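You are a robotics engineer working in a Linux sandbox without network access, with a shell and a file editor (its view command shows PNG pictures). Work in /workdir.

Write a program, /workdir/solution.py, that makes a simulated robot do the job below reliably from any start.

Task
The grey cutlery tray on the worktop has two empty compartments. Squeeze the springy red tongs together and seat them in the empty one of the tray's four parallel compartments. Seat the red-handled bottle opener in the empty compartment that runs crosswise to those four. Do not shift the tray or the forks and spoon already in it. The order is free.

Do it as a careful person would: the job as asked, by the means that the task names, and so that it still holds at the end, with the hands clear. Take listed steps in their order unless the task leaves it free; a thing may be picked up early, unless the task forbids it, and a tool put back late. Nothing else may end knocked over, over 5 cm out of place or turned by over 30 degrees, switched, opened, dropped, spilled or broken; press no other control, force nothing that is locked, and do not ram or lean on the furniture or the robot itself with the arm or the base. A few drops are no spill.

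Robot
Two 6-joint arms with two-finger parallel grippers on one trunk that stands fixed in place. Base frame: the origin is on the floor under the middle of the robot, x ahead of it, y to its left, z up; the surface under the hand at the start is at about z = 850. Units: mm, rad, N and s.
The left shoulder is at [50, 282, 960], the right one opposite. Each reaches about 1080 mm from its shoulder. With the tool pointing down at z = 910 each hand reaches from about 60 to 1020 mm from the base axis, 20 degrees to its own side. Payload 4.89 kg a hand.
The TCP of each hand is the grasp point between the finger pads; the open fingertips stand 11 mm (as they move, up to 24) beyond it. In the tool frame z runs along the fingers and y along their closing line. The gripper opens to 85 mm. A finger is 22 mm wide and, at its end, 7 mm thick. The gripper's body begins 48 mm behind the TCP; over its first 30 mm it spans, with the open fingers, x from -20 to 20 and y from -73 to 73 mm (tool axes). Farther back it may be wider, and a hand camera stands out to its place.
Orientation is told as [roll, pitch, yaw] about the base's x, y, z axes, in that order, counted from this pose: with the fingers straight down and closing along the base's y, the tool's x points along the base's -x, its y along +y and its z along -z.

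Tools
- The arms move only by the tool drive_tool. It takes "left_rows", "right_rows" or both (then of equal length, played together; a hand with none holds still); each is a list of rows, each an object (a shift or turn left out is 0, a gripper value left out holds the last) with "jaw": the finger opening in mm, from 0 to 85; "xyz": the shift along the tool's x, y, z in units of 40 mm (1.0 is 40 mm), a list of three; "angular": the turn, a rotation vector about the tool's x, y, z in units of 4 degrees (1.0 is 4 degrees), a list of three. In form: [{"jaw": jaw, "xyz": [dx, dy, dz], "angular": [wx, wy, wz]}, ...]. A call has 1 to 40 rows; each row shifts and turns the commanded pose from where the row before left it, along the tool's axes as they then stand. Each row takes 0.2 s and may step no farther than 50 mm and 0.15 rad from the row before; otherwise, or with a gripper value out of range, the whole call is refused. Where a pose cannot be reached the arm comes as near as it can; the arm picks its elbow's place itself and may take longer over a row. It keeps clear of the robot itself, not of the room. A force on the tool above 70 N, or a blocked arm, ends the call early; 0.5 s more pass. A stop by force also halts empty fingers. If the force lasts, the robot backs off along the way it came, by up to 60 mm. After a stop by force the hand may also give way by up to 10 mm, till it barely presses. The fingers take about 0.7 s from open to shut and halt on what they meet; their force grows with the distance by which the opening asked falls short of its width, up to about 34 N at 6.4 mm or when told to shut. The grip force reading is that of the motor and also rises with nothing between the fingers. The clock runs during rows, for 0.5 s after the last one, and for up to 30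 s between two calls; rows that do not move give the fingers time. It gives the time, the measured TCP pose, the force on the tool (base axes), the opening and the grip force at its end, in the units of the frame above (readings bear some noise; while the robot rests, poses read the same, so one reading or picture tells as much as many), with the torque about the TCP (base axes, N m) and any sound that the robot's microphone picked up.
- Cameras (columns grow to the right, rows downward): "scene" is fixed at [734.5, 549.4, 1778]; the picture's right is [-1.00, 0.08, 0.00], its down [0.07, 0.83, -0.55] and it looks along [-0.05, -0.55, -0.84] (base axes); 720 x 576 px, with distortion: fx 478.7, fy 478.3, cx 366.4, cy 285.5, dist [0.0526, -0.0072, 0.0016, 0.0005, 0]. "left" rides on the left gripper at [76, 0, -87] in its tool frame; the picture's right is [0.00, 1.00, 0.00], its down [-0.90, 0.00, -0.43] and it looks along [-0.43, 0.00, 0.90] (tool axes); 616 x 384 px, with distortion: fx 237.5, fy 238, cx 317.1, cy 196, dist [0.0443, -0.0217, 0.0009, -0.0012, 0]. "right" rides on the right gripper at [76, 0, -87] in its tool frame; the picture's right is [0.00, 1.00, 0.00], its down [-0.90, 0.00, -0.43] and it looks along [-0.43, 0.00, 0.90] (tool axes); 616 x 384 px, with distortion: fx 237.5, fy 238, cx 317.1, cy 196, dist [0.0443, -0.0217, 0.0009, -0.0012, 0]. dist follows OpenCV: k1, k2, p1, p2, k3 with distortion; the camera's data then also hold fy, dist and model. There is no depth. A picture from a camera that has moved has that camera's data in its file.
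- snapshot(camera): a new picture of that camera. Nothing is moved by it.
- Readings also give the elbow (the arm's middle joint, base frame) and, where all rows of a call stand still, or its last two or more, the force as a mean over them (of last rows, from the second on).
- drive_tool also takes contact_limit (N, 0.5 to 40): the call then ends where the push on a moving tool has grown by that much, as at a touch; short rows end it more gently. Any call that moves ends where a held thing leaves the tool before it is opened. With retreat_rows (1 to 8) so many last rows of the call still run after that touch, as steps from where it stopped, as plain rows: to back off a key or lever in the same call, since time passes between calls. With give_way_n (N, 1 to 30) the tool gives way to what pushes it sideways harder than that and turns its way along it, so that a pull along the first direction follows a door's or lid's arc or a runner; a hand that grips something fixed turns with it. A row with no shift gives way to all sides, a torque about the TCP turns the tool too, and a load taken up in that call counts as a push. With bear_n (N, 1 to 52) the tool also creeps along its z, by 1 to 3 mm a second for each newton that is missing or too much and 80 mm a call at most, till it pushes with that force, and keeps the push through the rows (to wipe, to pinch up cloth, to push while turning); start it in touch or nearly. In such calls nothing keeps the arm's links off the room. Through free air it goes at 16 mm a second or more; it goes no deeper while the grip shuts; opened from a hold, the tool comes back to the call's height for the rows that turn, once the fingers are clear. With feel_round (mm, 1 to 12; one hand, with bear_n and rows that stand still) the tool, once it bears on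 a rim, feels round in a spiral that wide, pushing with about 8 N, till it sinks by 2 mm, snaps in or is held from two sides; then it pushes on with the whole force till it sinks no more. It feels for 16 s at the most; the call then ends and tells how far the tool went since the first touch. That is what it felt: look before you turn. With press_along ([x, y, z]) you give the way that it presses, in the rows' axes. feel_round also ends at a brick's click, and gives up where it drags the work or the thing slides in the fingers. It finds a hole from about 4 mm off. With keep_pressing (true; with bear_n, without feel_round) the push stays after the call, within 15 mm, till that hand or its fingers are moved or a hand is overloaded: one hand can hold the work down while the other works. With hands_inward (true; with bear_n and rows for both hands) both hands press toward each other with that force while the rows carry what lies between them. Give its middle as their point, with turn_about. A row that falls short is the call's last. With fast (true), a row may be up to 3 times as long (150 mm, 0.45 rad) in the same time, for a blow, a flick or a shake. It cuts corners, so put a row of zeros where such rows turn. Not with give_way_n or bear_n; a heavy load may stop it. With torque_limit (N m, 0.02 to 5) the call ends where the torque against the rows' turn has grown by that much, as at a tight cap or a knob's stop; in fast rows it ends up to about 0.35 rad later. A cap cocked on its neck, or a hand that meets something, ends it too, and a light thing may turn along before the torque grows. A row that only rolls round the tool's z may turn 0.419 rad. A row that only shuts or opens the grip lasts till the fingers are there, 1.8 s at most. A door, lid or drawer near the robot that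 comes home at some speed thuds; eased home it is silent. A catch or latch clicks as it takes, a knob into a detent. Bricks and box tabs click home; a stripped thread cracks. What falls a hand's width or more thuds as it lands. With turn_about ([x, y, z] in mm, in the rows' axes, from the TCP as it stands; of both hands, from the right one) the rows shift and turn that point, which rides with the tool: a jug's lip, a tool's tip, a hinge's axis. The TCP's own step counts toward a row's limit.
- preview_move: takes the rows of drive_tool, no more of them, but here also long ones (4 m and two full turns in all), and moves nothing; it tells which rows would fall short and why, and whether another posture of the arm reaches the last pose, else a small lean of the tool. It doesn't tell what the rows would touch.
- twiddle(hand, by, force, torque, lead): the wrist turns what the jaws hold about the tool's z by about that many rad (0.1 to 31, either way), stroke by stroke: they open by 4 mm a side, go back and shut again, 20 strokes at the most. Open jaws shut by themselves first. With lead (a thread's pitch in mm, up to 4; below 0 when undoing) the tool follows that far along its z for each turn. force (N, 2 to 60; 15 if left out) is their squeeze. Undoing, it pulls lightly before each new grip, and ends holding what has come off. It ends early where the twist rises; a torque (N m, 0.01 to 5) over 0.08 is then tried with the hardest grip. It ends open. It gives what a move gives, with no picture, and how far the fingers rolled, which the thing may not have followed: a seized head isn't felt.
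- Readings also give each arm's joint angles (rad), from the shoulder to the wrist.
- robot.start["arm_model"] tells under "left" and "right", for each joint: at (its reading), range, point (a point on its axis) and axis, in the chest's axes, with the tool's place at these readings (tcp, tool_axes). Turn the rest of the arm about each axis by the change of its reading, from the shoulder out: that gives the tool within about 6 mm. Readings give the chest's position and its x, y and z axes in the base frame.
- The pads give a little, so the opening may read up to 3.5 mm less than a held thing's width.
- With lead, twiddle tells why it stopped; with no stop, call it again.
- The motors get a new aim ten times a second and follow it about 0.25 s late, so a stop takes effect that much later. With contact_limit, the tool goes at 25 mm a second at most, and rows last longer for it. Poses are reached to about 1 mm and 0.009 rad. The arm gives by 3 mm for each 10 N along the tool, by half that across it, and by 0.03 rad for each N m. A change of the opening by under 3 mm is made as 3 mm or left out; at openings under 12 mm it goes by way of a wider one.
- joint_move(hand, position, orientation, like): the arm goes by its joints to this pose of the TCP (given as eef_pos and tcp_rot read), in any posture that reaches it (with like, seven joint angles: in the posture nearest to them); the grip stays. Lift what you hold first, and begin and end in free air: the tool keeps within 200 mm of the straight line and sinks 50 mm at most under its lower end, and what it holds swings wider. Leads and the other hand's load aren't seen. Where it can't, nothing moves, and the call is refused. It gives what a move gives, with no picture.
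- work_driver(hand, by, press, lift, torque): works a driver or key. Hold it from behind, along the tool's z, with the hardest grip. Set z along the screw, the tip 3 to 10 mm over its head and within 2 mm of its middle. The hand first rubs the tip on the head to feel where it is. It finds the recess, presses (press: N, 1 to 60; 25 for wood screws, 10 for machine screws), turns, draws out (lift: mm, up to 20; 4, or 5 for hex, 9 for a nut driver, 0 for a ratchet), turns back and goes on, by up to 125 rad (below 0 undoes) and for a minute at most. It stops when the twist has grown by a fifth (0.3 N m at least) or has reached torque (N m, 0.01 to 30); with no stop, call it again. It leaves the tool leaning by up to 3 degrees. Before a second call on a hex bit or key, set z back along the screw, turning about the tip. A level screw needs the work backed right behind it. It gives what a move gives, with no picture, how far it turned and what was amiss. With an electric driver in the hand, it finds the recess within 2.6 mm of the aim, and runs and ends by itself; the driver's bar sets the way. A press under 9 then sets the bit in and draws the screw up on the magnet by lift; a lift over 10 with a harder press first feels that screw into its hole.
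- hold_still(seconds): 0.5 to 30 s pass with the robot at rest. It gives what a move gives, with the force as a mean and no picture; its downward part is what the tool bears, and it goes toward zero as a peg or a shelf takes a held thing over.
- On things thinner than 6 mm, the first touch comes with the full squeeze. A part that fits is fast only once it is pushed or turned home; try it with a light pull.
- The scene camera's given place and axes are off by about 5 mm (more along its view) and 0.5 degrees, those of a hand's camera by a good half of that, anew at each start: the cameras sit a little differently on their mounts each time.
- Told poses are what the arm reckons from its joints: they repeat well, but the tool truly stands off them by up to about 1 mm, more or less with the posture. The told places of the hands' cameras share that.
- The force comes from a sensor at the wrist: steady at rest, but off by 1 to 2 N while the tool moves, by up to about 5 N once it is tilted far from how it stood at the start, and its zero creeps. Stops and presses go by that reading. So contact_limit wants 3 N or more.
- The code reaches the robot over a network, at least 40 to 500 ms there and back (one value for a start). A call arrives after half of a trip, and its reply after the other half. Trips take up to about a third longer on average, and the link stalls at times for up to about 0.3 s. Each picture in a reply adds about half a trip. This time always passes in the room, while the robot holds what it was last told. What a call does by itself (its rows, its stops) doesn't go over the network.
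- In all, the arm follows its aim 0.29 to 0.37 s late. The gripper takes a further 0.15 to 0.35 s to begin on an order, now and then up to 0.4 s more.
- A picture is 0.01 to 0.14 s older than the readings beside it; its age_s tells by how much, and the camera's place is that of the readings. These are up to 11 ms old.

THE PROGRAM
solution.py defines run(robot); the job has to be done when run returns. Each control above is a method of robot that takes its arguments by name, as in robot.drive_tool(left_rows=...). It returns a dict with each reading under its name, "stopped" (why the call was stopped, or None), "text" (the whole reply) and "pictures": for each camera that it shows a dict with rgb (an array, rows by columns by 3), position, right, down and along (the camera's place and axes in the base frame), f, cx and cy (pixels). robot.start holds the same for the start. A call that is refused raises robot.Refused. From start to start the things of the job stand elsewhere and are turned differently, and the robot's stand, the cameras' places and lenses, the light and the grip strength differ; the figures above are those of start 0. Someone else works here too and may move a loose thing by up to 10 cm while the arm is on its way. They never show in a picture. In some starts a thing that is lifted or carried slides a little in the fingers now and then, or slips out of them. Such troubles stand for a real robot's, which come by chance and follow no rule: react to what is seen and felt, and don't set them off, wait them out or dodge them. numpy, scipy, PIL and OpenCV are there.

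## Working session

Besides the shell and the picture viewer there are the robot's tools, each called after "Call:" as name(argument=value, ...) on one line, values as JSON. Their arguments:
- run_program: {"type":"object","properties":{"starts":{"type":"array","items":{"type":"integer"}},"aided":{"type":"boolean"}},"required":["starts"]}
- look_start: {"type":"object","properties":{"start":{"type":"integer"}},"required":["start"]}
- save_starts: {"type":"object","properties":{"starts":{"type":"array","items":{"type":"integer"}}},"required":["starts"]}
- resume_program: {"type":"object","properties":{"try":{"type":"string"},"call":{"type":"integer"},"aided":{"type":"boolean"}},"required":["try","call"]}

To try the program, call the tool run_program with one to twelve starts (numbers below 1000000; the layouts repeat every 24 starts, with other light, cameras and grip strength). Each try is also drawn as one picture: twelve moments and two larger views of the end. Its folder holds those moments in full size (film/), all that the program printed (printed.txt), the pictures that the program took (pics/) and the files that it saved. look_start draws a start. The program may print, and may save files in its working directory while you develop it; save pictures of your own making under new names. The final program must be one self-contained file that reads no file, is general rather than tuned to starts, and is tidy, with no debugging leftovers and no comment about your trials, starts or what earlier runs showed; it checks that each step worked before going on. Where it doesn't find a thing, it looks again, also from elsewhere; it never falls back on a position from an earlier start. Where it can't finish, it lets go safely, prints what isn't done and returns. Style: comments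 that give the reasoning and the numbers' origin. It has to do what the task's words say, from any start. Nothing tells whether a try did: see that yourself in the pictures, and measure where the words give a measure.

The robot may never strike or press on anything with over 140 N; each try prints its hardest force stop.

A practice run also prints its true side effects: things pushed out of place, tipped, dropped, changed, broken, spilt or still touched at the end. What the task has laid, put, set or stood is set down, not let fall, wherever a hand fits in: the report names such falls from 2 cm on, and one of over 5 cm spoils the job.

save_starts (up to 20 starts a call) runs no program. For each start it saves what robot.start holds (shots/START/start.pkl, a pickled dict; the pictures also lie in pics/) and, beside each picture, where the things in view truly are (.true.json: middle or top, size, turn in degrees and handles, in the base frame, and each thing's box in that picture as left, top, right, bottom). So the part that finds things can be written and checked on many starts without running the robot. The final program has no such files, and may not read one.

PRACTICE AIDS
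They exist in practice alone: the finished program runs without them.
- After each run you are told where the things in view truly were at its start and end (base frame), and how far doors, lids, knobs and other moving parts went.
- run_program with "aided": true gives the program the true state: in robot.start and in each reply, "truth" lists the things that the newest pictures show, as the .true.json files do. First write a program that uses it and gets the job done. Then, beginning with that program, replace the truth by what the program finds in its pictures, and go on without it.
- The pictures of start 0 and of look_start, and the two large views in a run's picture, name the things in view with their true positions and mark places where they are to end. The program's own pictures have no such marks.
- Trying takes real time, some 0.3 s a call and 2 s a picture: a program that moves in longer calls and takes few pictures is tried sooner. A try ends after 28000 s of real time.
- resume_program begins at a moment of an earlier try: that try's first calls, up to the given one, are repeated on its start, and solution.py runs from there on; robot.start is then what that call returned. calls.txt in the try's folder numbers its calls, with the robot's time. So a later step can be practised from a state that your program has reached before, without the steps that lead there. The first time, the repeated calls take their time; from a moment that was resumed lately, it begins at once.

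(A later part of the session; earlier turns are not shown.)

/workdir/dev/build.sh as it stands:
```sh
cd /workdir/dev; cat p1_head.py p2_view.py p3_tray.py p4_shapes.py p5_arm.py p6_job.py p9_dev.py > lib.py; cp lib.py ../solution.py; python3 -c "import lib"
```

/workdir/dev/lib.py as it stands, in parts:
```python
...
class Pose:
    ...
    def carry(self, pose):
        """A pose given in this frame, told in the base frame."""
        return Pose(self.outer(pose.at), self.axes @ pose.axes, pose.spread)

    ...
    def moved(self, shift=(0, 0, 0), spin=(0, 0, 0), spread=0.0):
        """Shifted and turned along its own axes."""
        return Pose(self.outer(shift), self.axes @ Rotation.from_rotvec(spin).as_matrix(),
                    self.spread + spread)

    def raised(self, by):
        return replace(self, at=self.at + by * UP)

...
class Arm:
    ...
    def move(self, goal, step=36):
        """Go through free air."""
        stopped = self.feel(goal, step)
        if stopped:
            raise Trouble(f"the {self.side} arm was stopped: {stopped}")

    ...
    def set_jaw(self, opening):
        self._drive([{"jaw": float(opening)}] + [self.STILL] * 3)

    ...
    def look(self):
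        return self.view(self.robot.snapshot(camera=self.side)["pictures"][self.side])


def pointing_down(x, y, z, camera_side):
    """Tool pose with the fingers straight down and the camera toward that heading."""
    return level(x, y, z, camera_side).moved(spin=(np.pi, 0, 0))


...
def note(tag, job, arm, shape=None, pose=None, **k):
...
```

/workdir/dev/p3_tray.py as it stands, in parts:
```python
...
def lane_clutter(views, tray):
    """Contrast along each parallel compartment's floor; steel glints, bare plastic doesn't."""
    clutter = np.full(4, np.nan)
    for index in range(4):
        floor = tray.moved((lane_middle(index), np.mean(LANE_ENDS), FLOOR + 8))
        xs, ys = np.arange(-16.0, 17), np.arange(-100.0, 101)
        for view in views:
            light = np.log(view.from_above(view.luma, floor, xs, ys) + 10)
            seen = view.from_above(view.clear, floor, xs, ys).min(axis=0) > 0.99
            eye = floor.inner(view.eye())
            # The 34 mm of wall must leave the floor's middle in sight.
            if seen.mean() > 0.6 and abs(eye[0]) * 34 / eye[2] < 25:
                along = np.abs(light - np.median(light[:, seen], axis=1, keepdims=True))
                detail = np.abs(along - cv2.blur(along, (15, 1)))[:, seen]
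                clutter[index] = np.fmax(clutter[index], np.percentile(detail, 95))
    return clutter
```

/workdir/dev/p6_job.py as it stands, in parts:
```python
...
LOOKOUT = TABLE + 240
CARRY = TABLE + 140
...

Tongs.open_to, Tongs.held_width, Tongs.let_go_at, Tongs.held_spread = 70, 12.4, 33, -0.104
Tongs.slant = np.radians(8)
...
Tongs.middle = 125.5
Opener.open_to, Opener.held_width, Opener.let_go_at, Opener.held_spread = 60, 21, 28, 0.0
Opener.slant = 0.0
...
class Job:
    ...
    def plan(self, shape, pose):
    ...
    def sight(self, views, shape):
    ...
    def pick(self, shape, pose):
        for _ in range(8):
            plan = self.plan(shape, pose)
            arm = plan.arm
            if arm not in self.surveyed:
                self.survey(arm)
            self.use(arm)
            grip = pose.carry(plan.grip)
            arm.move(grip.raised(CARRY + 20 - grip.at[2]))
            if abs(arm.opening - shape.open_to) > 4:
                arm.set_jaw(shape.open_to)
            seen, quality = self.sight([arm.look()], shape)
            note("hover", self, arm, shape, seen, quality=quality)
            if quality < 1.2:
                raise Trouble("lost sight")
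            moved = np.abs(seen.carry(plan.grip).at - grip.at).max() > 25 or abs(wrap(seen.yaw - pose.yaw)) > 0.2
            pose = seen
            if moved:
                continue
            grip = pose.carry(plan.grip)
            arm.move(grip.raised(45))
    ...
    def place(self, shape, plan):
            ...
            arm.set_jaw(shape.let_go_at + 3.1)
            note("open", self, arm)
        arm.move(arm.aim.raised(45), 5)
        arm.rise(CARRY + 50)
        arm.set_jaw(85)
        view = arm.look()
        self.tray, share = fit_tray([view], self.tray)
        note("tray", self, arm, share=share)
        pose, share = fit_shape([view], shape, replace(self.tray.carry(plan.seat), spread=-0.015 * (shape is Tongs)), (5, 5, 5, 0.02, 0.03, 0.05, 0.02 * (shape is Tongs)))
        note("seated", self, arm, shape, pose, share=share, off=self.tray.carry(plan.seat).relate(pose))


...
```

```bash
cd /workdir/runs; cut -c1-200 012_start0/notes.txt; echo; cut -c1-220 012_start1/notes.txt
```

```text
7 t18 survey r [773.6 -32.0] 79.12 m[1.1 0.8 -1.8][0.177 -0.031 0.005] share=0.98
7 t18 clutter r clutter=[0.140 0.101 0.167 0.010]
7 t18 first l [684.4 -509.5 865.0][0.0 0.0 111.8]s-0.002 T[622.0, -396.0, 865.0] 111.0 0 quality=1.99
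10 t31 hover r [682.7 -508.4 865.0][0.0 0.0 111.6]s0.001 T[622.0, -396.0, 865.0] 111.0 0 quality=1.99
12 t34 near r [751.1 -479.8 865.0][0.0 0.0 137.3]s0.001 T[666.0, -364.0, 865.0] 125.0 0 share=0.27
15 t37 hover r [751.5 -457.9 865.0][0.0 0.0 125.3]s-0.001 T[666.0, -364.0, 865.0] 125.0 0 quality=1.93
17 t39 hover r [751.2 -458.7 865.0][0.0 0.0 125.2]s0.001 T[666.0, -364.0, 865.0] 125.0 0 quality=2.00
19 t42 near r [751.4 -458.0 865.0][0.0 0.0 125.3]s0.001 T[666.0, -364.0, 865.0] 125.0 0 share=0.97
23 t48 hover r [751.1 -458.7 865.0][0.0 0.0 125.3]s0.001 T[666.0, -364.0, 865.0] 125.0 0 quality=2.00
25 t50 near r [751.1 -457.9 865.0][0.0 0.0 125.3]s0.001 T[666.0, -364.0, 865.0] 125.0 0 share=0.97
29 t56 hover r [751.1 -458.5 865.0][0.0 0.0 125.2]s0.001 T[666.0, -364.0, 865.0] 125.0 0 quality=2.00
31 t58 near r [751.1 -457.9 865.0][0.0 0.0 125.3]s0.001 T[666.0, -364.0, 865.0] 125.0 0 share=0.97
35 t63 hover r [751.5 -458.7 865.0][0.0 0.0 125.3]s0.001 T[666.0, -364.0, 865.0] 125.0 0 quality=2.00
37 t65 near r [751.3 -458.1 865.0][0.0 0.0 125.3]s0.001 T[666.0, -364.0, 865.0] 125.0 0 share=0.97
41 t71 hover r [751.3 -458.5 865.0][0.0 0.0 125.2]s0.001 T[666.0, -364.0, 865.0] 125.0 0 quality=2.00
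43 t73 near r [751.0 -458.1 865.0][0.0 0.0 125.3]s0.001 T[666.0, -364.0, 865.0] 125.0 0 share=0.97
47 t78 hover r [751.4 -458.6 865.0][0.0 0.0 125.2]s0.001 T[666.0, -364.0, 865.0] 125.0 0 quality=2.00
49 t81 near r [751.1 -457.8 865.0][0.0 0.0 125.3]s0.001 T[666.0, -364.0, 865.0] 125.0 0 share=0.96
53 t83 trouble l T[666.0, -364.0, 865.0] 125.0 0

7 t18 survey r [611.5 -34.8] 86.60 m[-0.6 1.4 -1.7][-0.017 0.039 0.021] share=0.99
7 t18 clutter r clutter=[0.148 0.149 0.216 0.011]
7 t18 first l [571.4 -251.4 865.0][0.000 0.000 -0.196]s-0.002 T[698.0, -251.0, 865.0] 0.0 0 quality=1.96
10 t27 hover r [572.6 -265.7 865.0][0.000 0.000 0.084]s0.000 T[698.0, -251.0, 865.0] 0.0 0 quality=2.00
12 t30 near r [574.6 -251.3 865.0][0.0 0.0 -12.0]s0.000 T[642.0, -216.0, 865.0] 1.0 0 share=0.25
15 t33 hover r [516.6 -231.9 865.0][0.000 0.000 0.467]s-0.001 T[642.0, -216.0, 865.0] 1.0 0 quality=1.89
17 t35 hover r [517.3 -232.4 865.0][0.0 0.0 0.6]s0.000 T[642.0, -216.0, 865.0] 1.0 0 quality=1.98
19 t38 near r [516.5 -232.9 865.0][0.0 0.0 0.6]s0.000 T[642.0, -216.0, 865.0] 1.0 0 share=0.93
21 t42 low r [519.4 -233.1 865.0][0.0 0.0 0.6]s0.000 T[642.0, -216.0, 865.0] 1.0 0 share=0.83
22 t46 shut r w12.8 g19.6 F[0.3 0.4 2.5] M[-0.010 0.010 0.030]
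23 t46 held r [519.4 -228.1 864.0][0.0 1.8 -2.2]s-0.131 T[643.0, -234.0, 865.0] -10.0 0 share=0.84 off=[3.4 -1.1 -1.0][-0.0 2.0 0.4]s-0.131
25 t48 held r [518.4 -227.4 971.7][-0.4 0.4 -2.4]s-0.131 T[642.0, -234.0, 972.0] -10.0 0 share=0.81 off=[2.7 -0.4 -0.5][-0.4 0.5 0.2]s-0.131
29 t54 tray r [611.8 -35.1] 86.56 share=0.93
29 t54 held r [566.7 58.5 971.4][0.0 -1.3 4.6]s-0.131 T[691.0, 67.0, 972.0] -3.0 1 share=0.84 off=[1.6 -0.9 0.0][-0.3 -1.0 0.1]s-0.131
31 t56 held r [528.2 55.0 924.5][-0.4 0.8 4.6]s-0.131 T[652.0, 63.0, 924.0] -3.0 1 share=0.77 off=[2.7 -0.6 -0.1][-0.4 0.7 0.2]s-0.131
33 t63 entered r w12.8 g20.1 F[0.2 0.1 -1.1] M[-0.010 0.100 0.020] stopped=None
34 t65 straight r w12.8 g19.9 F[-0.1 0.0 -1.9] M[0.000 0.000 -0.010]
35 t67 floor r w12.8 g20.4 F[-0.1 0.1 0.9] M[0.000 -0.040 0.050] stopped=stopped in row 7 (right hand): the force on the tool changed dz=-0.10
36 t69 open r w33.3 g0.4 F[-0.100 -0.300 0.100] M[0.000 0.050 0.010]
40 t76 tray r [612.1 -35.0] 86.43 share=0.93
40 t76 seated r [525.2 76.9 871.5][-0.3 0.8 -5.3]s-0.033 T[650.0, 76.0, 870.0] -7.0 0 share=1.00 off=[-1.2 4.3 2.5][-0.3 0.8 -1.7]s-0.033
40 t76 first l [552.1 265.2 861.5][-0.0 -0.0 -102.5]s0.000 T[547.0, 262.0, 862.0] -102.0 0 quality=2.00
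47 t100 survey l [611.3 -34.8] 86.44 m[-0.5 -3.1 -1.2][-0.110 0.277 0.044] share=0.99
50 t107 hover l [548.0 263.6 861.5][-0.0 -0.0 -102.5]s0.000 T[547.0, 262.0, 862.0] -102.0 0 quality=2.00
52 t109 near l [548.2 264.7 861.5][-0.0 -0.0 -102.7]s0.000 T[547.0, 262.0, 862.0] -102.0 0 share=1.00
54 t113 low l [548.2 265.7 861.5][-0.0 -0.0 -102.7]s0.000 T[547.0, 262.0, 862.0] -102.0 0 share=0.98
55 t115 shut l w22.1 g20.5 F[-0.7 0.7 1.2] M[-0.090 -0.120 0.000]
56 t115 held l [548.8 266.0 861.2][-0.7 -0.3 -103.3]s0.000 T[547.0, 262.0, 862.0] -103.0 1 share=0.88 off=[-1.1 -0.1 -1.0][0.0 -0.7 -0.7]s0.000
58 t117 held l [547.9 265.6 973.1][-1.7 -1.2 -101.2]s0.000 T[547.0, 262.0, 974.0] -103.0 1 share=0.68 off=[-0.6 -0.7 -1.5][0.0 -1.8 1.3]s0.000
62 t123 tray l [610.7 -34.9] 86.41 share=0.91
62 t123 held l [472.2 -26.0 973.5][-2.6 -2.0 -91.4]s0.000 T[472.0, -30.0, 973.0] -94.0 1 share=0.73 off=[-0.8 -0.6 -0.7][-0.1 -2.9 2.3]s0.000
64 t126 held l [471.8 -25.9 922.3][-3.1 -2.7 -91.1]s0.000 T[472.0, -30.0, 921.0] -94.0 1 share=0.73 off=[-0.3 -0.8 -0.3][-0.1 -3.4 2.5]s0.000
66 t133 entered l w22.1 g20.8 F[-0.200 0.000 0.200] M[0.010 -0.010 0.000] stopped=None
67 t134 straight l w22.1 g20.3 F[-0.100 0.000 0.100] M[0.020 -0.010 0.000]
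68 t136 floor l w22.1 g21.3 F[0.0 0.3 0.9] M[-0.020 0.000 0.000] stopped=stopped in row 6 (left hand): the force on the tool changed  dz=0.90
69 t138 open l w28.2 g0.0 F[-0.100 0.100 0.400] M[-0.010 -0.010 0.010]
73 t145 tray l [610.8 -35.1] 86.42 share=0.97
73 t145 seated l [473.2 -28.2 863.9][-0.2 -0.2 -94.3]s0.000 T[472.0, -30.0, 866.0] -94.0 0 share=1.00 off=[1.7 0.2 -1.6][-0.0 -0.2 -0.7]s0.000
```

View /workdir/runs/012_start0/film.png

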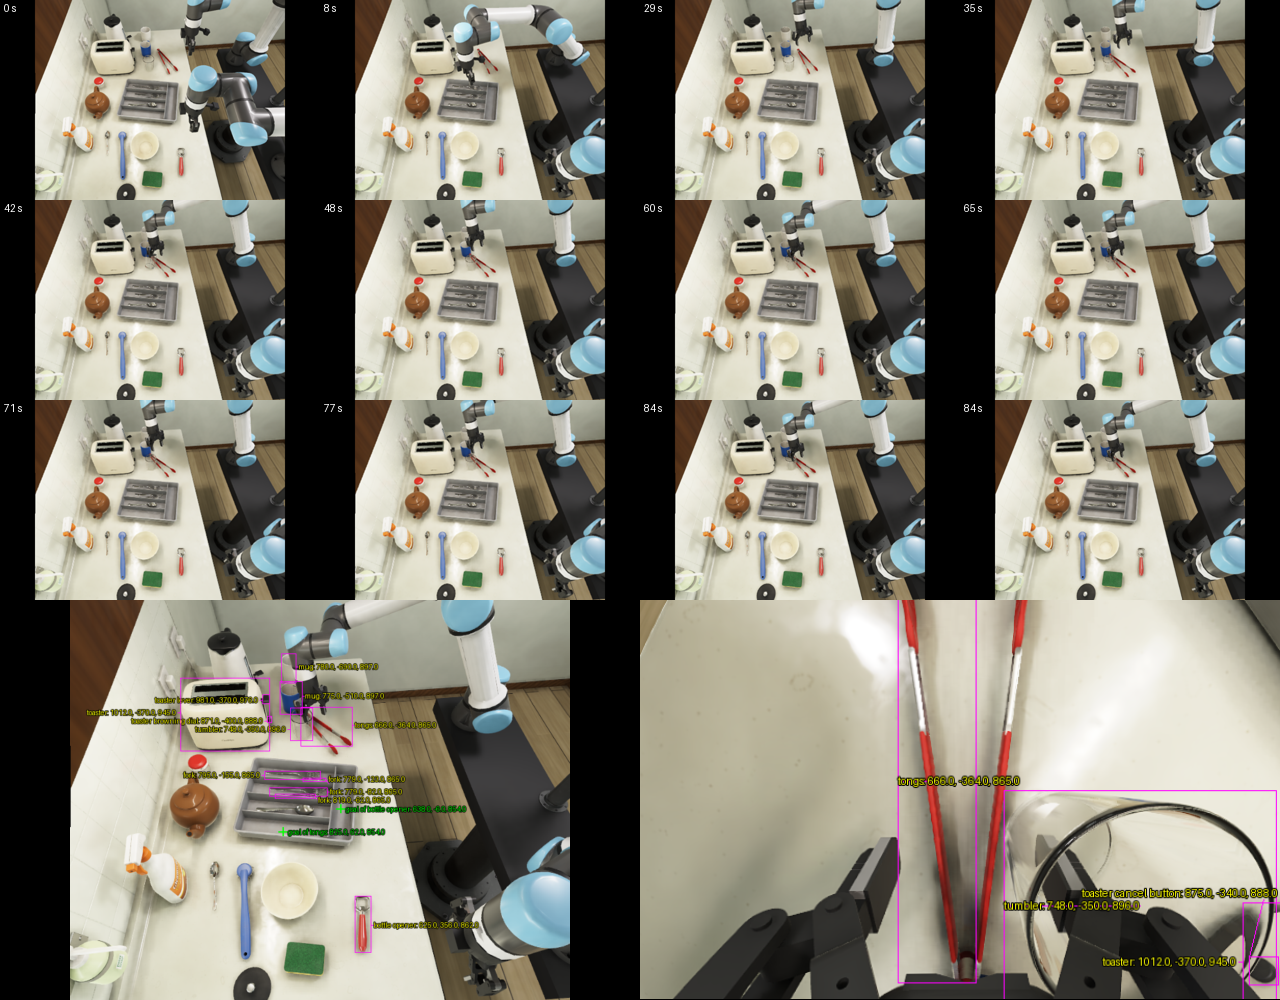

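```bash
cd /workdir/runs; for s in 2 3; do grep -E "near|shut|floor|open|seated|tray|survey" 012_start$s/notes.txt | cut -c1-170; grep held 012_start$s/notes.txt | sed 's/.*share/share/' ; echo; done
```

```text
7 t18 survey r [659.5 -20.7] -89.88 m[-1.0 -0.2 4.7][0.305 0.025 -0.008] share=0.99
14 t32 near r [549.8 -190.8 865.0][-0.0 -0.0 -146.0]s0.001 T[474.0, -366.0, 865.0] 180.0 0 share=0.00
21 t40 near r [601.6 -351.6 865.0][0.0 0.0 179.9]s0.001 T[474.0, -366.0, 865.0] 180.0 0 share=0.85
24 t47 shut r w12.9 g34.9 F[0.9 -0.8 -0.2] M[0.110 0.080 -0.020]
31 t54 tray r [659.4 -20.3] -89.89 share=0.96
37 t68 floor r w12.9 g34.7 F[1.2 -0.8 -1.4] M[0.110 -0.070 -0.060] stopped=stopped in row 6 (right hand): the force on the tool changed dz=0.40
38 t70 open r w33.1 g1.7 F[1.3 -0.8 -0.3] M[0.140 0.020 -0.030]
39 t71 open r w36.5 g0.1 F[0.400 -0.500 0.200] M[0.070 0.050 -0.010]
43 t78 tray r [658.7 -20.3] -90.20 share=1.00
43 t78 seated r [752.2 -127.2 870.8][-2.0 -0.5 178.1]s-0.033 T[626.0, -133.0, 869.0] 176.0 0 share=0.99 off=[-1.4 4.6 1.8][-0.3 1.3 -1.7]s-0.033
50 t98 survey l [658.6 -20.3] -90.02 m[1.6 -1.8 -2.1][0.405 -0.039 0.008] share=0.98
55 t107 near l [518.2 407.4 861.5][0.0 0.0 13.8]s0.000 T[520.0, 408.0, 862.0] 14.0 0 share=0.92
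58 t114 shut l w22.0 g34.4 F[0.000 0.300 0.500] M[-0.050 0.000 0.020]
65 t125 tray l [658.9 -21.4] -89.97 share=0.99
71 t138 floor l w22.0 g34.5 F[0.2 0.0 0.7] M[-0.030 -0.010 0.020] stopped=stopped in row 7 (left hand): the force on the tool changed  dz=0.10
72 t139 open l w28.5 g0.0 F[0.000 0.000 0.200] M[0.010 0.000 0.010]
76 t147 tray l [658.8 -21.6] -89.97 share=1.00
76 t147 seated l [796.5 -26.0 856.2][0.5 0.5 -89.8]s0.000 T[797.0, -23.0, 866.0] -90.0 0 share=1.00 off=[4.5 -0.3 -9.3][-0.0 0.6 0.2]s0.000
share=0.91 off=[0.2 -0.5 0.5][-1.5 -0.7 0.4]s-0.131
share=0.82 off=[1.0 0.3 -0.1][-0.5 0.6 0.1]s-0.131
share=0.87 off=[1.2 0.9 -0.6][-1.2 1.0 -0.2]s-0.131
share=0.88 off=[1.3 0.5 -0.6][-1.0 1.0 -0.2]s-0.131
share=0.89 off=[1.5 -0.5 -3.3][0.0 3.5 0.2]s0.000
share=0.97 off=[2.0 -0.7 -3.7][-0.0 2.4 0.0]s0.000
share=0.98 off=[1.8 -0.8 -1.3][-0.0 5.9 -0.3]s0.000
share=0.97 off=[1.6 -0.4 -0.9][-0.0 6.3 -0.2]s0.000

7 t18 survey r [597.3 7.0] 98.80 m[0.2 -0.7 -1.6][0.158 -0.069 -0.024] share=0.99
12 t30 near r [400.4 -342.1 865.0][0.0 0.0 -15.5]s0.001 T[525.0, -363.0, 865.0] -16.0 0 share=0.86
15 t37 shut r w12.7 g25.8 F[0.6 -0.9 3.9] M[0.160 0.260 0.050]
24 t65 tray r [597.5 6.9] 98.81 share=0.88
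30 t79 floor r w12.7 g26.3 F[1.0 -1.2 0.8] M[0.210 -0.020 0.100] stopped=stopped in row 6 (right hand): the force on the tool changed dz=0.20
31 t81 open r w33.2 g0.0 F[0.8 -2.1 0.2] M[0.160 0.150 0.040]
35 t89 tray r [597.2 7.3] 98.82 share=0.96
35 t89 seated r [487.6 98.9 872.0][-0.4 0.6 7.0]s-0.034 T[611.0, 123.0, 871.0] 5.0 1 share=1.00 off=[-1.7 5.3 3.0][-0.4 0.7 -1.8]s-0.034
42 t112 survey l [596.3 7.4] 98.80 m[1.1 -0.6 -0.1][0.128 0.033 0.022] share=0.98
47 t123 near l [455.6 422.4 861.5][0.0 0.0 -71.2]s0.000 T[456.0, 419.0, 862.0] -71.0 0 share=1.00
50 t130 shut l w22.4 g26.3 F[0.200 -0.100 0.100] M[0.060 0.020 0.010]
57 t139 tray l [595.7 7.4] 98.92 share=0.92
63 t152 floor l w22.4 g27.2 F[0.3 0.4 0.8] M[-0.070 0.030 0.010] stopped=stopped in row 8 (left hand): the force on the tool changed  dz=0.40
64 t154 open l w27.6 g0.1 F[0.200 0.500 0.300] M[-0.040 0.040 0.010]
68 t161 tray l [596.2 7.7] 98.77 share=0.96
68 t161 seated l [460.4 -14.9 863.5][-0.3 -0.3 -82.2]s0.000 T[460.0, -19.0, 866.0] -82.0 0 share=1.00 off=[1.6 0.4 -2.0][0.0 -0.4 -1.0]s0.000
share=0.85 off=[1.8 1.0 -0.4][0.5 0.5 0.1]s-0.131
share=0.86 off=[1.4 1.1 -0.3][0.1 -1.3 0.2]s-0.132
share=0.89 off=[1.9 0.6 -0.3][-0.2 -0.9 0.1]s-0.132
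share=0.84 off=[3.2 0.5 -0.9][-0.3 1.2 0.1]s-0.131
share=0.78 off=[-0.8 0.4 -0.5][0.1 -3.0 -4.0]s0.000
share=0.84 off=[-0.9 -0.1 -0.8][0.0 -0.5 -0.6]s0.000
share=0.73 off=[-0.197 0.039 -0.118][0.1 -2.9 -3.5]s0.000
share=0.72 off=[-0.5 0.4 0.2][0.1 -3.6 -3.7]s0.000
```

```bash
cd /workdir/dev; python3 - <<'E'
s=open('p6_job.py').read()
s=s.replace('''            arm.move(grip.raised(CARRY + 20 - grip.at[2]))
            if abs(arm.opening - shape.open_to) > 4:
                arm.set_jaw(shape.open_to)
            seen, quality = self.sight([arm.look()], shape)
''','''            above = pointing_down(*grip.at[:2], LOOKOUT - 25, grip.yaw)
            if arm.opening < 80:
                arm.set_jaw(85)
            for shift in ((-50, -70, 0), (-50, 70, 0), (-10, 0, 0)):
                arm.move(above.moved(shift))
                view = arm.look()
                note("stereo", self, arm)
            seen, quality = self.sight([view], shape)
''').replace('''            grip = pose.carry(plan.grip)
            arm.move(grip.raised(45))
''','''            grip = pose.carry(plan.grip)
            arm.set_jaw(shape.open_to)
            arm.move(grip.raised(100))
            arm.move(grip.raised(45))
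''').replace("70, 12.4, 33, -0.104","54, 12.8, 33, -0.131").replace("= 60, 21, 28, 0.0","= 42, 22, 28, 0.0").replace("spread=-0.015 *","spread=-0.03 *").replace("range(8)","range(4)")
open('p6_job.py','w').write(s)
E
sh build.sh
```

```text
(no output)
```

Call:
run_program(starts=[4,5,6,7,8,9,10,11], aided=true)

```text
start 4: the program ran to its end; ended at 172 s after 79 calls; force stops 0; side effects: none; picture: runs/013_start4/film.png
truly, at the start (base frame, mm): tongs middle [566.0, -392.0, 865.0], turned -55.0 degrees; cutlery tray top [738.0, -79.0, 854.0], turned -8.0 degrees; bottle opener middle [639.0, 488.0, 862.0], turned -7.0 degrees; cutlery tray top [662.0, 105.0, 854.0], turned -8.0 degrees; cereal bowl middle [810.0, 320.0, 884.0], turned -90.0 degrees; sponge middle [780.0, 480.0, 866.0]; fork middle [521.0, -59.0, 865.0], turned 82.0 degrees; fork middle [615.0, -79.0, 865.0], turned 82.0 degrees; fork middle [552.0, -41.0, 865.0], turned 82.0 degrees; fork middle [592.0, -39.0, 865.0], turned 82.0 degrees; cutlery tray middle [642.0, -31.0, 875.0], turned -8.0 degrees; spoon middle [668.0, -80.0, 863.0], turned 84.0 degrees; tumbler middle [765.0, -290.0, 896.0], turned -90.0 degrees; dish brush middle [935.0, 340.0, 870.0], turned -87.0 degrees; sink plug middle [910.0, 530.0, 863.0], turned -90.0 degrees; top left drawer middle [692.0, 378.0, 689.0], slid to 0.0 (shut 0.0, open 400.0)
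truly, at the end (base frame, mm): tongs middle [747.0, -81.0, 869.0], turned -102.0 degrees; cutlery tray top [737.0, -80.0, 854.0], turned -9.0 degrees; bottle opener middle [658.0, 106.0, 866.0], turned 171.0 degrees; cutlery tray top [662.0, 104.0, 854.0], turned -9.0 degrees; mug middle [775.0, -460.0, 897.0], turned -110.0 degrees; sponge middle [780.0, 480.0, 866.0]; mug middle [780.0, -640.0, 897.0], turned -75.0 degrees; tumbler middle [765.0, -290.0, 896.0], turned -90.0 degrees; cereal bowl middle [810.0, 320.0, 884.0], turned -90.0 degrees; slice of bread middle [759.0, 710.0, 863.0]; side plate middle [760.0, 710.0, 860.0], turned -90.0 degrees
truly, parts that move: top left drawer slides from 0 (shut) to 400 (open) mm: 0 at the start, 0 to 0 on the way, 0 at the end; toaster cancel button slides from 0 (shut) to 2 (open) mm: -0 at the start, -0 to -0 on the way, -0 at the end; toaster browning dial turns from 0 (shut) to 250 (open) degrees: 100 at the start, 100 to 100 on the way, 100 at the end; top right drawer slides from 0 (shut) to 400 (open) mm: 0 at the start, 0 to 0 on the way, 0 at the end; toaster lever slides from 0 (shut) to 76 (open) mm: -0 at the start, -0 to -0 on the way, -0 at the end

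start 5: the program ran to its end; ended at 83 s after 42 calls; force stops 0; side effects: cutlery tray was pushed out of place; tongs is still touched; tongs/arm is still touched; picture: runs/013_start5/film.png
truly, at the start (base frame, mm): tongs middle [545.0, -383.0, 865.0], turned -84.0 degrees; cutlery tray top [606.0, 60.0, 854.0], turned 85.0 degrees; bottle opener middle [548.0, 397.0, 862.0], turned -124.0 degrees; cutlery tray top [427.0, -27.0, 854.0], turned 85.0 degrees; fork middle [579.0, -129.0, 865.0], turned 175.0 degrees; fork middle [598.0, -159.0, 865.0], turned 175.0 degrees; fork middle [575.0, -88.0, 865.0], turned 175.0 degrees; fork middle [613.0, -64.0, 865.0], turned 175.0 degrees; cutlery tray middle [564.0, -39.0, 875.0], turned 85.0 degrees; spoon middle [612.0, -10.0, 863.0], turned 177.0 degrees; tumbler middle [715.0, -340.0, 896.0], turned -90.0 degrees; cereal bowl middle [760.0, 270.0, 884.0], turned -90.0 degrees; toaster cancel button middle [825.0, -340.0, 888.0], slid to -0.0 (shut 0.0, open 2.0); sponge middle [730.0, 430.0, 866.0]; toaster browning dial middle [821.0, -400.0, 888.0], turned to 100.0 degrees (shut 0.0, open 250.0)
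truly, at the end (base frame, mm): tongs middle [601.0, 59.0, 908.0], turned -5.0 degrees; cutlery tray top [590.0, 110.0, 854.0], turned 115.0 degrees; bottle opener middle [548.0, 397.0, 862.0], turned -124.0 degrees; spoon middle [631.0, 53.0, 863.0], turned -153.0 degrees; cutlery tray middle [604.0, 4.0, 875.0], turned 115.0 degrees; fork middle [659.0, 8.0, 865.0], turned -155.0 degrees; fork middle [638.0, -33.0, 865.0], turned -155.0 degrees; fork middle [662.0, -66.0, 865.0], turned -155.0 degrees; fork middle [694.0, -82.0, 865.0], turned -155.0 degrees; cereal bowl middle [760.0, 270.0, 884.0], turned -90.0 degrees; sponge middle [730.0, 430.0, 866.0]; top left drawer middle [642.0, 328.0, 689.0], slid to 0.0 (shut 0.0, open 400.0); dish brush middle [885.0, 290.0, 870.0], turned -87.0 degrees; slice of bread middle [709.0, 660.0, 863.0]; side plate middle [710.0, 660.0, 860.0], turned -90.0 degrees; tumbler middle [715.0, -340.0, 896.0], turned -90.0 degrees
truly, parts that move: toaster cancel button slides from 0 (shut) to 2 (open) mm: -0 at the start, -0 to -0 on the way, -0 at the end; toaster browning dial turns from 0 (shut) to 250 (open) degrees: 100 at the start, 100 to 100 on the way, 100 at the end; toaster lever slides from 0 (shut) to 76 (open) mm: -0 at the start, -0 to -0 on the way, -0 at the end; top left drawer slides from 0 (shut) to 400 (open) mm: 0 at the start, 0 to 0 on the way, 0 at the end
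TROUBLE caught

start 6: the program ran to its end; ended at 74 s after 34 calls; force stops 0; side effects: tongs is still touched; tongs/arm is still touched; picture: runs/013_start6/film.png
truly, at the start (base frame, mm): tongs middle [530.0, -352.0, 865.0], turned -154.0 degrees; cutlery tray top [677.0, -172.0, 854.0], turned -90.0 degrees; bottle opener middle [573.0, 358.0, 862.0], turned -88.0 degrees; cutlery tray top [848.0, -70.0, 854.0], turned -90.0 degrees; fork middle [665.0, 46.0, 865.0], turned 0.0 degrees; cereal bowl middle [760.0, 220.0, 884.0], turned -90.0 degrees; spoon middle [665.0, -103.0, 863.0], turned 2.0 degrees; fork middle [687.0, 18.0, 865.0], turned 0.0 degrees; fork middle [659.0, -50.0, 865.0], turned 0.0 degrees; cutlery tray middle [710.0, -70.0, 875.0], turned -90.0 degrees; tumbler middle [715.0, -390.0, 896.0], turned -90.0 degrees; fork middle [695.0, -22.0, 865.0], turned 0.0 degrees; sponge middle [730.0, 380.0, 866.0]
truly, at the end (base frame, mm): tongs middle [675.0, -171.0, 873.0], turned -179.0 degrees; cutlery tray top [677.0, -172.0, 854.0], turned -90.0 degrees; bottle opener middle [573.0, 358.0, 862.0], turned -88.0 degrees; cutlery tray top [848.0, -70.0, 854.0], turned -90.0 degrees; spoon middle [665.0, -103.0, 863.0], turned 2.0 degrees; cutlery tray middle [710.0, -70.0, 875.0], turned -90.0 degrees; fork middle [659.0, -50.0, 865.0], turned 0.0 degrees; fork middle [695.0, -22.0, 865.0], turned 0.0 degrees; fork middle [687.0, 18.0, 865.0], turned 0.0 degrees; tumbler middle [715.0, -390.0, 896.0], turned -90.0 degrees; toaster browning dial middle [821.0, -450.0, 888.0], turned to 100.0 degrees (shut 0.0, open 250.0); toaster lever middle [931.0, -420.0, 976.0], slid to -0.0 (shut 0.0, open 76.0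); teapot middle [1040.0, -60.0, 909.0], turned -82.0 degrees; teapot lid middle [1040.0, -64.0, 979.0], turned -82.0 degrees; toaster middle [962.0, -420.0, 945.0], turned -90.0 degrees; sponge middle [730.0, 380.0, 866.0]
truly, parts that move: toaster cancel button slides from 0 (shut) to 2 (open) mm: -0 at the start, -0 to -0 on the way, -0 at the end; toaster browning dial turns from 0 (shut) to 250 (open) degrees: 100 at the start, 100 to 100 on the way, 100 at the end; toaster lever slides from 0 (shut) to 76 (open) mm: -0 at the start, -0 to -0 on the way, -0 at the end
TROUBLE caught

start 7: the program ran to its end; ended at 165 s after 78 calls; force stops 0; side effects: none; picture: runs/013_start7/film.png
truly, at the start (base frame, mm): tongs middle [537.0, -334.0, 865.0], turned 98.0 degrees; cutlery tray top [665.0, -141.0, 854.0], turned -90.0 degrees; bottle opener middle [458.0, 384.0, 862.0], turned -72.0 degrees; cutlery tray top [836.0, -40.0, 854.0], turned -90.0 degrees; fork middle [653.0, 77.0, 865.0], turned 0.0 degrees; fork middle [675.0, 49.0, 865.0], turned 0.0 degrees; fork middle [647.0, -19.0, 865.0], turned 0.0 degrees; cereal bowl middle [760.0, 270.0, 884.0], turned -90.0 degrees; fork middle [683.0, 9.0, 865.0], turned 0.0 degrees; cutlery tray middle [698.0, -39.0, 875.0], turned -90.0 degrees; spoon middle [653.0, -72.0, 863.0], turned 2.0 degrees; tumbler middle [715.0, -340.0, 896.0], turned -90.0 degrees; sponge middle [730.0, 430.0, 866.0]; dish brush middle [885.0, 290.0, 870.0], turned -87.0 degrees; mug middle [725.0, -510.0, 897.0], turned -110.0 degrees; toaster cancel button middle [825.0, -340.0, 888.0], slid to -0.0 (shut 0.0, open 2.0)
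truly, at the end (base frame, mm): tongs middle [712.0, -141.0, 893.0], turned 171.0 degrees; cutlery tray top [664.0, -141.0, 854.0], turned -90.0 degrees; bottle opener middle [834.0, -15.0, 866.0], turned -89.0 degrees; cutlery tray top [835.0, -40.0, 854.0], turned -90.0 degrees; mug middle [725.0, -510.0, 897.0], turned -110.0 degrees; tumbler middle [715.0, -340.0, 896.0], turned -90.0 degrees; sponge middle [730.0, 430.0, 866.0]; mug middle [730.0, -690.0, 897.0], turned -75.0 degrees; toaster browning dial middle [821.0, -400.0, 888.0], turned to 100.0 degrees (shut 0.0, open 250.0); cereal bowl middle [760.0, 270.0, 884.0], turned -90.0 degrees; toaster cancel button middle [825.0, -340.0, 888.0], slid to -0.0 (shut 0.0, open 2.0)
truly, parts that move: toaster cancel button slides from 0 (shut) to 2 (open) mm: -0 at the start, -0 to -0 on the way, -0 at the end; toaster browning dial turns from 0 (shut) to 250 (open) degrees: 100 at the start, 100 to 100 on the way, 100 at the end; toaster lever slides from 0 (shut) to 76 (open) mm: -0 at the start, -0 to -0 on the way, -0 at the end; kettle lid turns from 0 (shut) to 82 (open) degrees: -0 at the start, -0 to -0 on the way, -0 at the end; top left drawer slides from 0 (shut) to 400 (open) mm: 0 at the start, 0 to 0 on the way, 0 at the end; dial turns from 0 (shut) to 355 (open) degrees: 0 at the start, 0 to 0 on the way, 0 at the end

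start 8: the program ran to its end; ended at 82 s after 36 calls; force stops 0; side effects: tongs is still touched; tongs/arm is still touched; picture: runs/013_start8/film.png
truly, at the start (base frame, mm): tongs middle [526.0, -398.0, 865.0], turned -92.0 degrees; cutlery tray top [793.0, 43.0, 854.0], turned 98.0 degrees; bottle opener middle [507.0, 190.0, 862.0], turned 60.0 degrees; cutlery tray top [638.0, -83.0, 854.0], turned 98.0 degrees; tumbler middle [765.0, -340.0, 896.0], turned -90.0 degrees; fork middle [811.0, -147.0, 865.0], turned -172.0 degrees; fork middle [797.0, -108.0, 865.0], turned -172.0 degrees; spoon middle [815.0, -24.0, 863.0], turned -170.0 degrees; fork middle [836.0, -171.0, 865.0], turned -172.0 degrees; cereal bowl middle [810.0, 270.0, 884.0], turned -90.0 degrees; cutlery tray middle [775.0, -63.0, 875.0], turned 98.0 degrees; mug middle [775.0, -510.0, 897.0], turned -110.0 degrees; toaster cancel button middle [875.0, -340.0, 888.0], slid to -0.0 (shut 0.0, open 2.0); fork middle [828.0, -75.0, 865.0], turned -172.0 degrees; toaster browning dial middle [871.0, -400.0, 888.0], turned to 100.0 degrees (shut 0.0, open 250.0); sponge middle [780.0, 430.0, 866.0]
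truly, at the end (base frame, mm): tongs middle [796.0, 43.0, 874.0], turned -8.0 degrees; cutlery tray top [795.0, 43.0, 854.0], turned 98.0 degrees; bottle opener middle [507.0, 190.0, 862.0], turned 60.0 degrees; cutlery tray top [640.0, -82.0, 854.0], turned 98.0 degrees; spoon middle [816.0, -24.0, 863.0], turned -170.0 degrees; cutlery tray middle [776.0, -63.0, 875.0], turned 98.0 degrees; fork middle [830.0, -75.0, 865.0], turned -172.0 degrees; fork middle [798.0, -108.0, 865.0], turned -172.0 degrees; fork middle [837.0, -171.0, 865.0], turned -172.0 degrees; cereal bowl middle [810.0, 270.0, 884.0], turned -90.0 degrees; top right drawer middle [692.0, -118.0, 689.0], slid to 0.0 (shut 0.0, open 400.0); dish brush middle [935.0, 290.0, 870.0], turned -87.0 degrees; teaspoon middle [1025.0, 220.0, 857.0], turned -86.0 degrees; teapot middle [1090.0, -10.0, 909.0], turned -82.0 degrees; top left drawer middle [692.0, 328.0, 689.0], slid to 0.0 (shut 0.0, open 400.0); tumbler middle [765.0, -340.0, 896.0], turned -90.0 degrees
truly, parts that move: toaster cancel button slides from 0 (shut) to 2 (open) mm: -0 at the start, -0 to -0 on the way, -0 at the end; toaster browning dial turns from 0 (shut) to 250 (open) degrees: 100 at the start, 100 to 100 on the way, 100 at the end; toaster lever slides from 0 (shut) to 76 (open) mm: -0 at the start, -0 to -0 on the way, -0 at the end; top right drawer slides from 0 (shut) to 400 (open) mm: 0 at the start, 0 to 0 on the way, 0 at the end; top left drawer slides from 0 (shut) to 400 (open) mm: 0 at the start, 0 to 0 on the way, 0 at the end
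TROUBLE caught

start 9: the program ran to its end; ended at 194 s after 79 calls; force stops 0; side effects: none; picture: runs/013_start9/film.png
truly, at the start (base frame, mm): tongs middle [490.0, -371.0, 865.0], turned 47.0 degrees; cutlery tray top [627.0, -72.0, 854.0], turned -90.0 degrees; bottle opener middle [484.0, 263.0, 862.0], turned -160.0 degrees; cutlery tray top [798.0, 30.0, 854.0], turned -90.0 degrees; tumbler middle [665.0, -290.0, 896.0], turned -90.0 degrees; fork middle [615.0, 146.0, 865.0], turned 0.0 degrees; fork middle [637.0, 118.0, 865.0], turned 0.0 degrees; mug middle [675.0, -460.0, 897.0], turned -110.0 degrees; fork middle [609.0, 50.0, 865.0], turned 0.0 degrees; fork middle [645.0, 78.0, 865.0], turned 0.0 degrees; toaster cancel button middle [775.0, -290.0, 888.0], slid to -0.0 (shut 0.0, open 2.0); cereal bowl middle [710.0, 320.0, 884.0], turned -90.0 degrees; toaster browning dial middle [771.0, -350.0, 888.0], turned to 100.0 degrees (shut 0.0, open 250.0); cutlery tray middle [660.0, 30.0, 875.0], turned -90.0 degrees; toaster lever middle [881.0, -320.0, 976.0], slid to -0.0 (shut 0.0, open 76.0); spoon middle [615.0, -3.0, 863.0], turned 2.0 degrees
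truly, at the end (base frame, mm): tongs middle [624.0, -83.0, 869.0], turned 176.0 degrees; cutlery tray top [625.0, -73.0, 854.0], turned -90.0 degrees; bottle opener middle [796.0, 25.0, 866.0], turned -89.0 degrees; cutlery tray top [796.0, 28.0, 854.0], turned -90.0 degrees; mug middle [675.0, -460.0, 897.0], turned -110.0 degrees; sponge middle [680.0, 480.0, 866.0]; mug middle [680.0, -640.0, 897.0], turned -75.0 degrees; tumbler middle [665.0, -290.0, 896.0], turned -90.0 degrees; cereal bowl middle [710.0, 320.0, 884.0], turned -90.0 degrees; toaster browning dial middle [771.0, -350.0, 888.0], turned to 100.0 degrees (shut 0.0, open 250.0); slice of bread middle [659.0, 710.0, 863.0]; side plate middle [660.0, 710.0, 860.0], turned -90.0 degrees; toaster cancel button middle [775.0, -290.0, 888.0], slid to -0.0 (shut 0.0, open 2.0); sink plug middle [810.0, 530.0, 863.0], turned -90.0 degrees; kettle switch middle [813.0, -628.0, 888.0], turned to 0.0 degrees (shut 0.0, open 14.0); fork middle [614.0, 146.0, 865.0], turned 0.0 degrees
truly, parts that move: toaster cancel button slides from 0 (shut) to 2 (open) mm: -0 at the start, -0 to -0 on the way, -0 at the end; toaster browning dial turns from 0 (shut) to 250 (open) degrees: 100 at the start, 100 to 100 on the way, 100 at the end; toaster lever slides from 0 (shut) to 76 (open) mm: -0 at the start, -0 to -0 on the way, -0 at the end; kettle lid turns from 0 (shut) to 82 (open) degrees: -0 at the start, -0 to -0 on the way, -0 at the end; kettle switch turns from 0 (shut) to 14 (open) degrees: 0 at the start, 0 to 0 on the way, 0 at the end

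start 10: the program ran to its end; ended at 145 s after 71 calls; force stops 0; side effects: none; picture: runs/013_start10/film.png
truly, at the start (base frame, mm): tongs middle [541.0, -527.0, 865.0], turned 136.0 degrees; cutlery tray top [727.0, -172.0, 854.0], turned -90.0 degrees; bottle opener middle [541.0, 202.0, 862.0], turned 112.0 degrees; cutlery tray top [898.0, -70.0, 854.0], turned -90.0 degrees; fork middle [715.0, 46.0, 865.0], turned 0.0 degrees; fork middle [737.0, 18.0, 865.0], turned 0.0 degrees; fork middle [709.0, -50.0, 865.0], turned 0.0 degrees; fork middle [745.0, -22.0, 865.0], turned 0.0 degrees; cereal bowl middle [810.0, 220.0, 884.0], turned -90.0 degrees; cutlery tray middle [760.0, -70.0, 875.0], turned -90.0 degrees; spoon middle [715.0, -103.0, 863.0], turned 2.0 degrees; tumbler middle [765.0, -390.0, 896.0], turned -90.0 degrees; sponge middle [780.0, 380.0, 866.0]; mug middle [775.0, -560.0, 897.0], turned -110.0 degrees
truly, at the end (base frame, mm): tongs middle [774.0, -154.0, 891.0], turned 175.0 degrees; cutlery tray top [728.0, -172.0, 854.0], turned -90.0 degrees; bottle opener middle [899.0, -71.0, 866.0], turned 91.0 degrees; cutlery tray top [899.0, -70.0, 854.0], turned -90.0 degrees; tumbler middle [765.0, -390.0, 896.0], turned -90.0 degrees; mug middle [775.0, -560.0, 897.0], turned -110.0 degrees; sponge middle [780.0, 380.0, 866.0]; slice of bread middle [759.0, 610.0, 863.0]; side plate middle [760.0, 610.0, 860.0], turned -90.0 degrees
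truly, parts that move: toaster browning dial turns from 0 (shut) to 250 (open) degrees: 100 at the start, 100 to 100 on the way, 100 at the end; toaster cancel button slides from 0 (shut) to 2 (open) mm: -0 at the start, -0 to -0 on the way, -0 at the end; kettle switch turns from 0 (shut) to 14 (open) degrees: 0 at the start, 0 to 0 on the way, 0 at the end; toaster lever slides from 0 (shut) to 76 (open) mm: -0 at the start, -0 to -0 on the way, -0 at the end; top right drawer slides from 0 (shut) to 400 (open) mm: 0 at the start, 0 to 0 on the way, 0 at the end; top left drawer slides from 0 (shut) to 400 (open) mm: 0 at the start, 0 to 0 on the way, 0 at the end; dial turns from 0 (shut) to 355 (open) degrees: 0 at the start, 0 to 0 on the way, 0 at the end

start 11: the program ran to its end; ended at 89 s after 35 calls; force stops 0; side effects: glass was pushed out of place; tongs is still touched; tongs/arm is still touched; picture: runs/013_start11/film.png
truly, at the start (base frame, mm): tongs middle [556.0, -429.0, 865.0], turned -96.0 degrees; cutlery tray top [590.0, 67.0, 854.0], turned 105.0 degrees; bottle opener middle [524.0, 459.0, 862.0], turned -16.0 degrees; cutlery tray top [450.0, -75.0, 854.0], turned 105.0 degrees; cereal bowl middle [710.0, 270.0, 884.0], turned -90.0 degrees; fork middle [628.0, -119.0, 865.0], turned -165.0 degrees; fork middle [657.0, -141.0, 865.0], turned -165.0 degrees; fork middle [611.0, -83.0, 865.0], turned -165.0 degrees; tumbler middle [665.0, -340.0, 896.0], turned -90.0 degrees; cutlery tray middle [584.0, -40.0, 875.0], turned 105.0 degrees; fork middle [638.0, -47.0, 865.0], turned -165.0 degrees; spoon middle [619.0, 3.0, 863.0], turned -163.0 degrees; sponge middle [680.0, 430.0, 866.0]; toaster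 cancel button middle [775.0, -340.0, 888.0], slid to -0.0 (shut 0.0, open 2.0); dish brush middle [835.0, 290.0, 870.0], turned -87.0 degrees; toaster browning dial middle [771.0, -400.0, 888.0], turned to 100.0 degrees (shut 0.0, open 250.0)
truly, at the end (base frame, mm): tongs middle [592.0, 67.0, 869.0], turned 15.0 degrees; cutlery tray top [590.0, 67.0, 854.0], turned 105.0 degrees; bottle opener middle [524.0, 459.0, 862.0], turned -16.0 degrees; cutlery tray top [450.0, -75.0, 854.0], turned 105.0 degrees; spoon middle [619.0, 3.0, 863.0], turned -163.0 degrees; cutlery tray middle [584.0, -40.0, 875.0], turned 105.0 degrees; fork middle [638.0, -47.0, 865.0], turned -165.0 degrees; fork middle [611.0, -83.0, 865.0], turned -165.0 degrees; fork middle [628.0, -119.0, 865.0], turned -165.0 degrees; fork middle [657.0, -141.0, 865.0], turned -165.0 degrees; cereal bowl middle [710.0, 270.0, 884.0], turned -90.0 degrees; sponge middle [680.0, 430.0, 866.0]; dish brush middle [835.0, 290.0, 870.0], turned -87.0 degrees; slice of bread middle [659.0, 660.0, 863.0]; side plate middle [660.0, 660.0, 860.0], turned -90.0 degrees; tumbler middle [711.0, -293.0, 896.0], turned 16.0 degrees
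truly, parts that move: toaster cancel button slides from 0 (shut) to 2 (open) mm: -0 at the start, -0 to -0 on the way, -0 at the end; toaster browning dial turns from 0 (shut) to 250 (open) degrees: 100 at the start, 100 to 100 on the way, 100 at the end; toaster lever slides from 0 (shut) to 76 (open) mm: -0 at the start, -0 to -0 on the way, -0 at the end
TROUBLE caught
```

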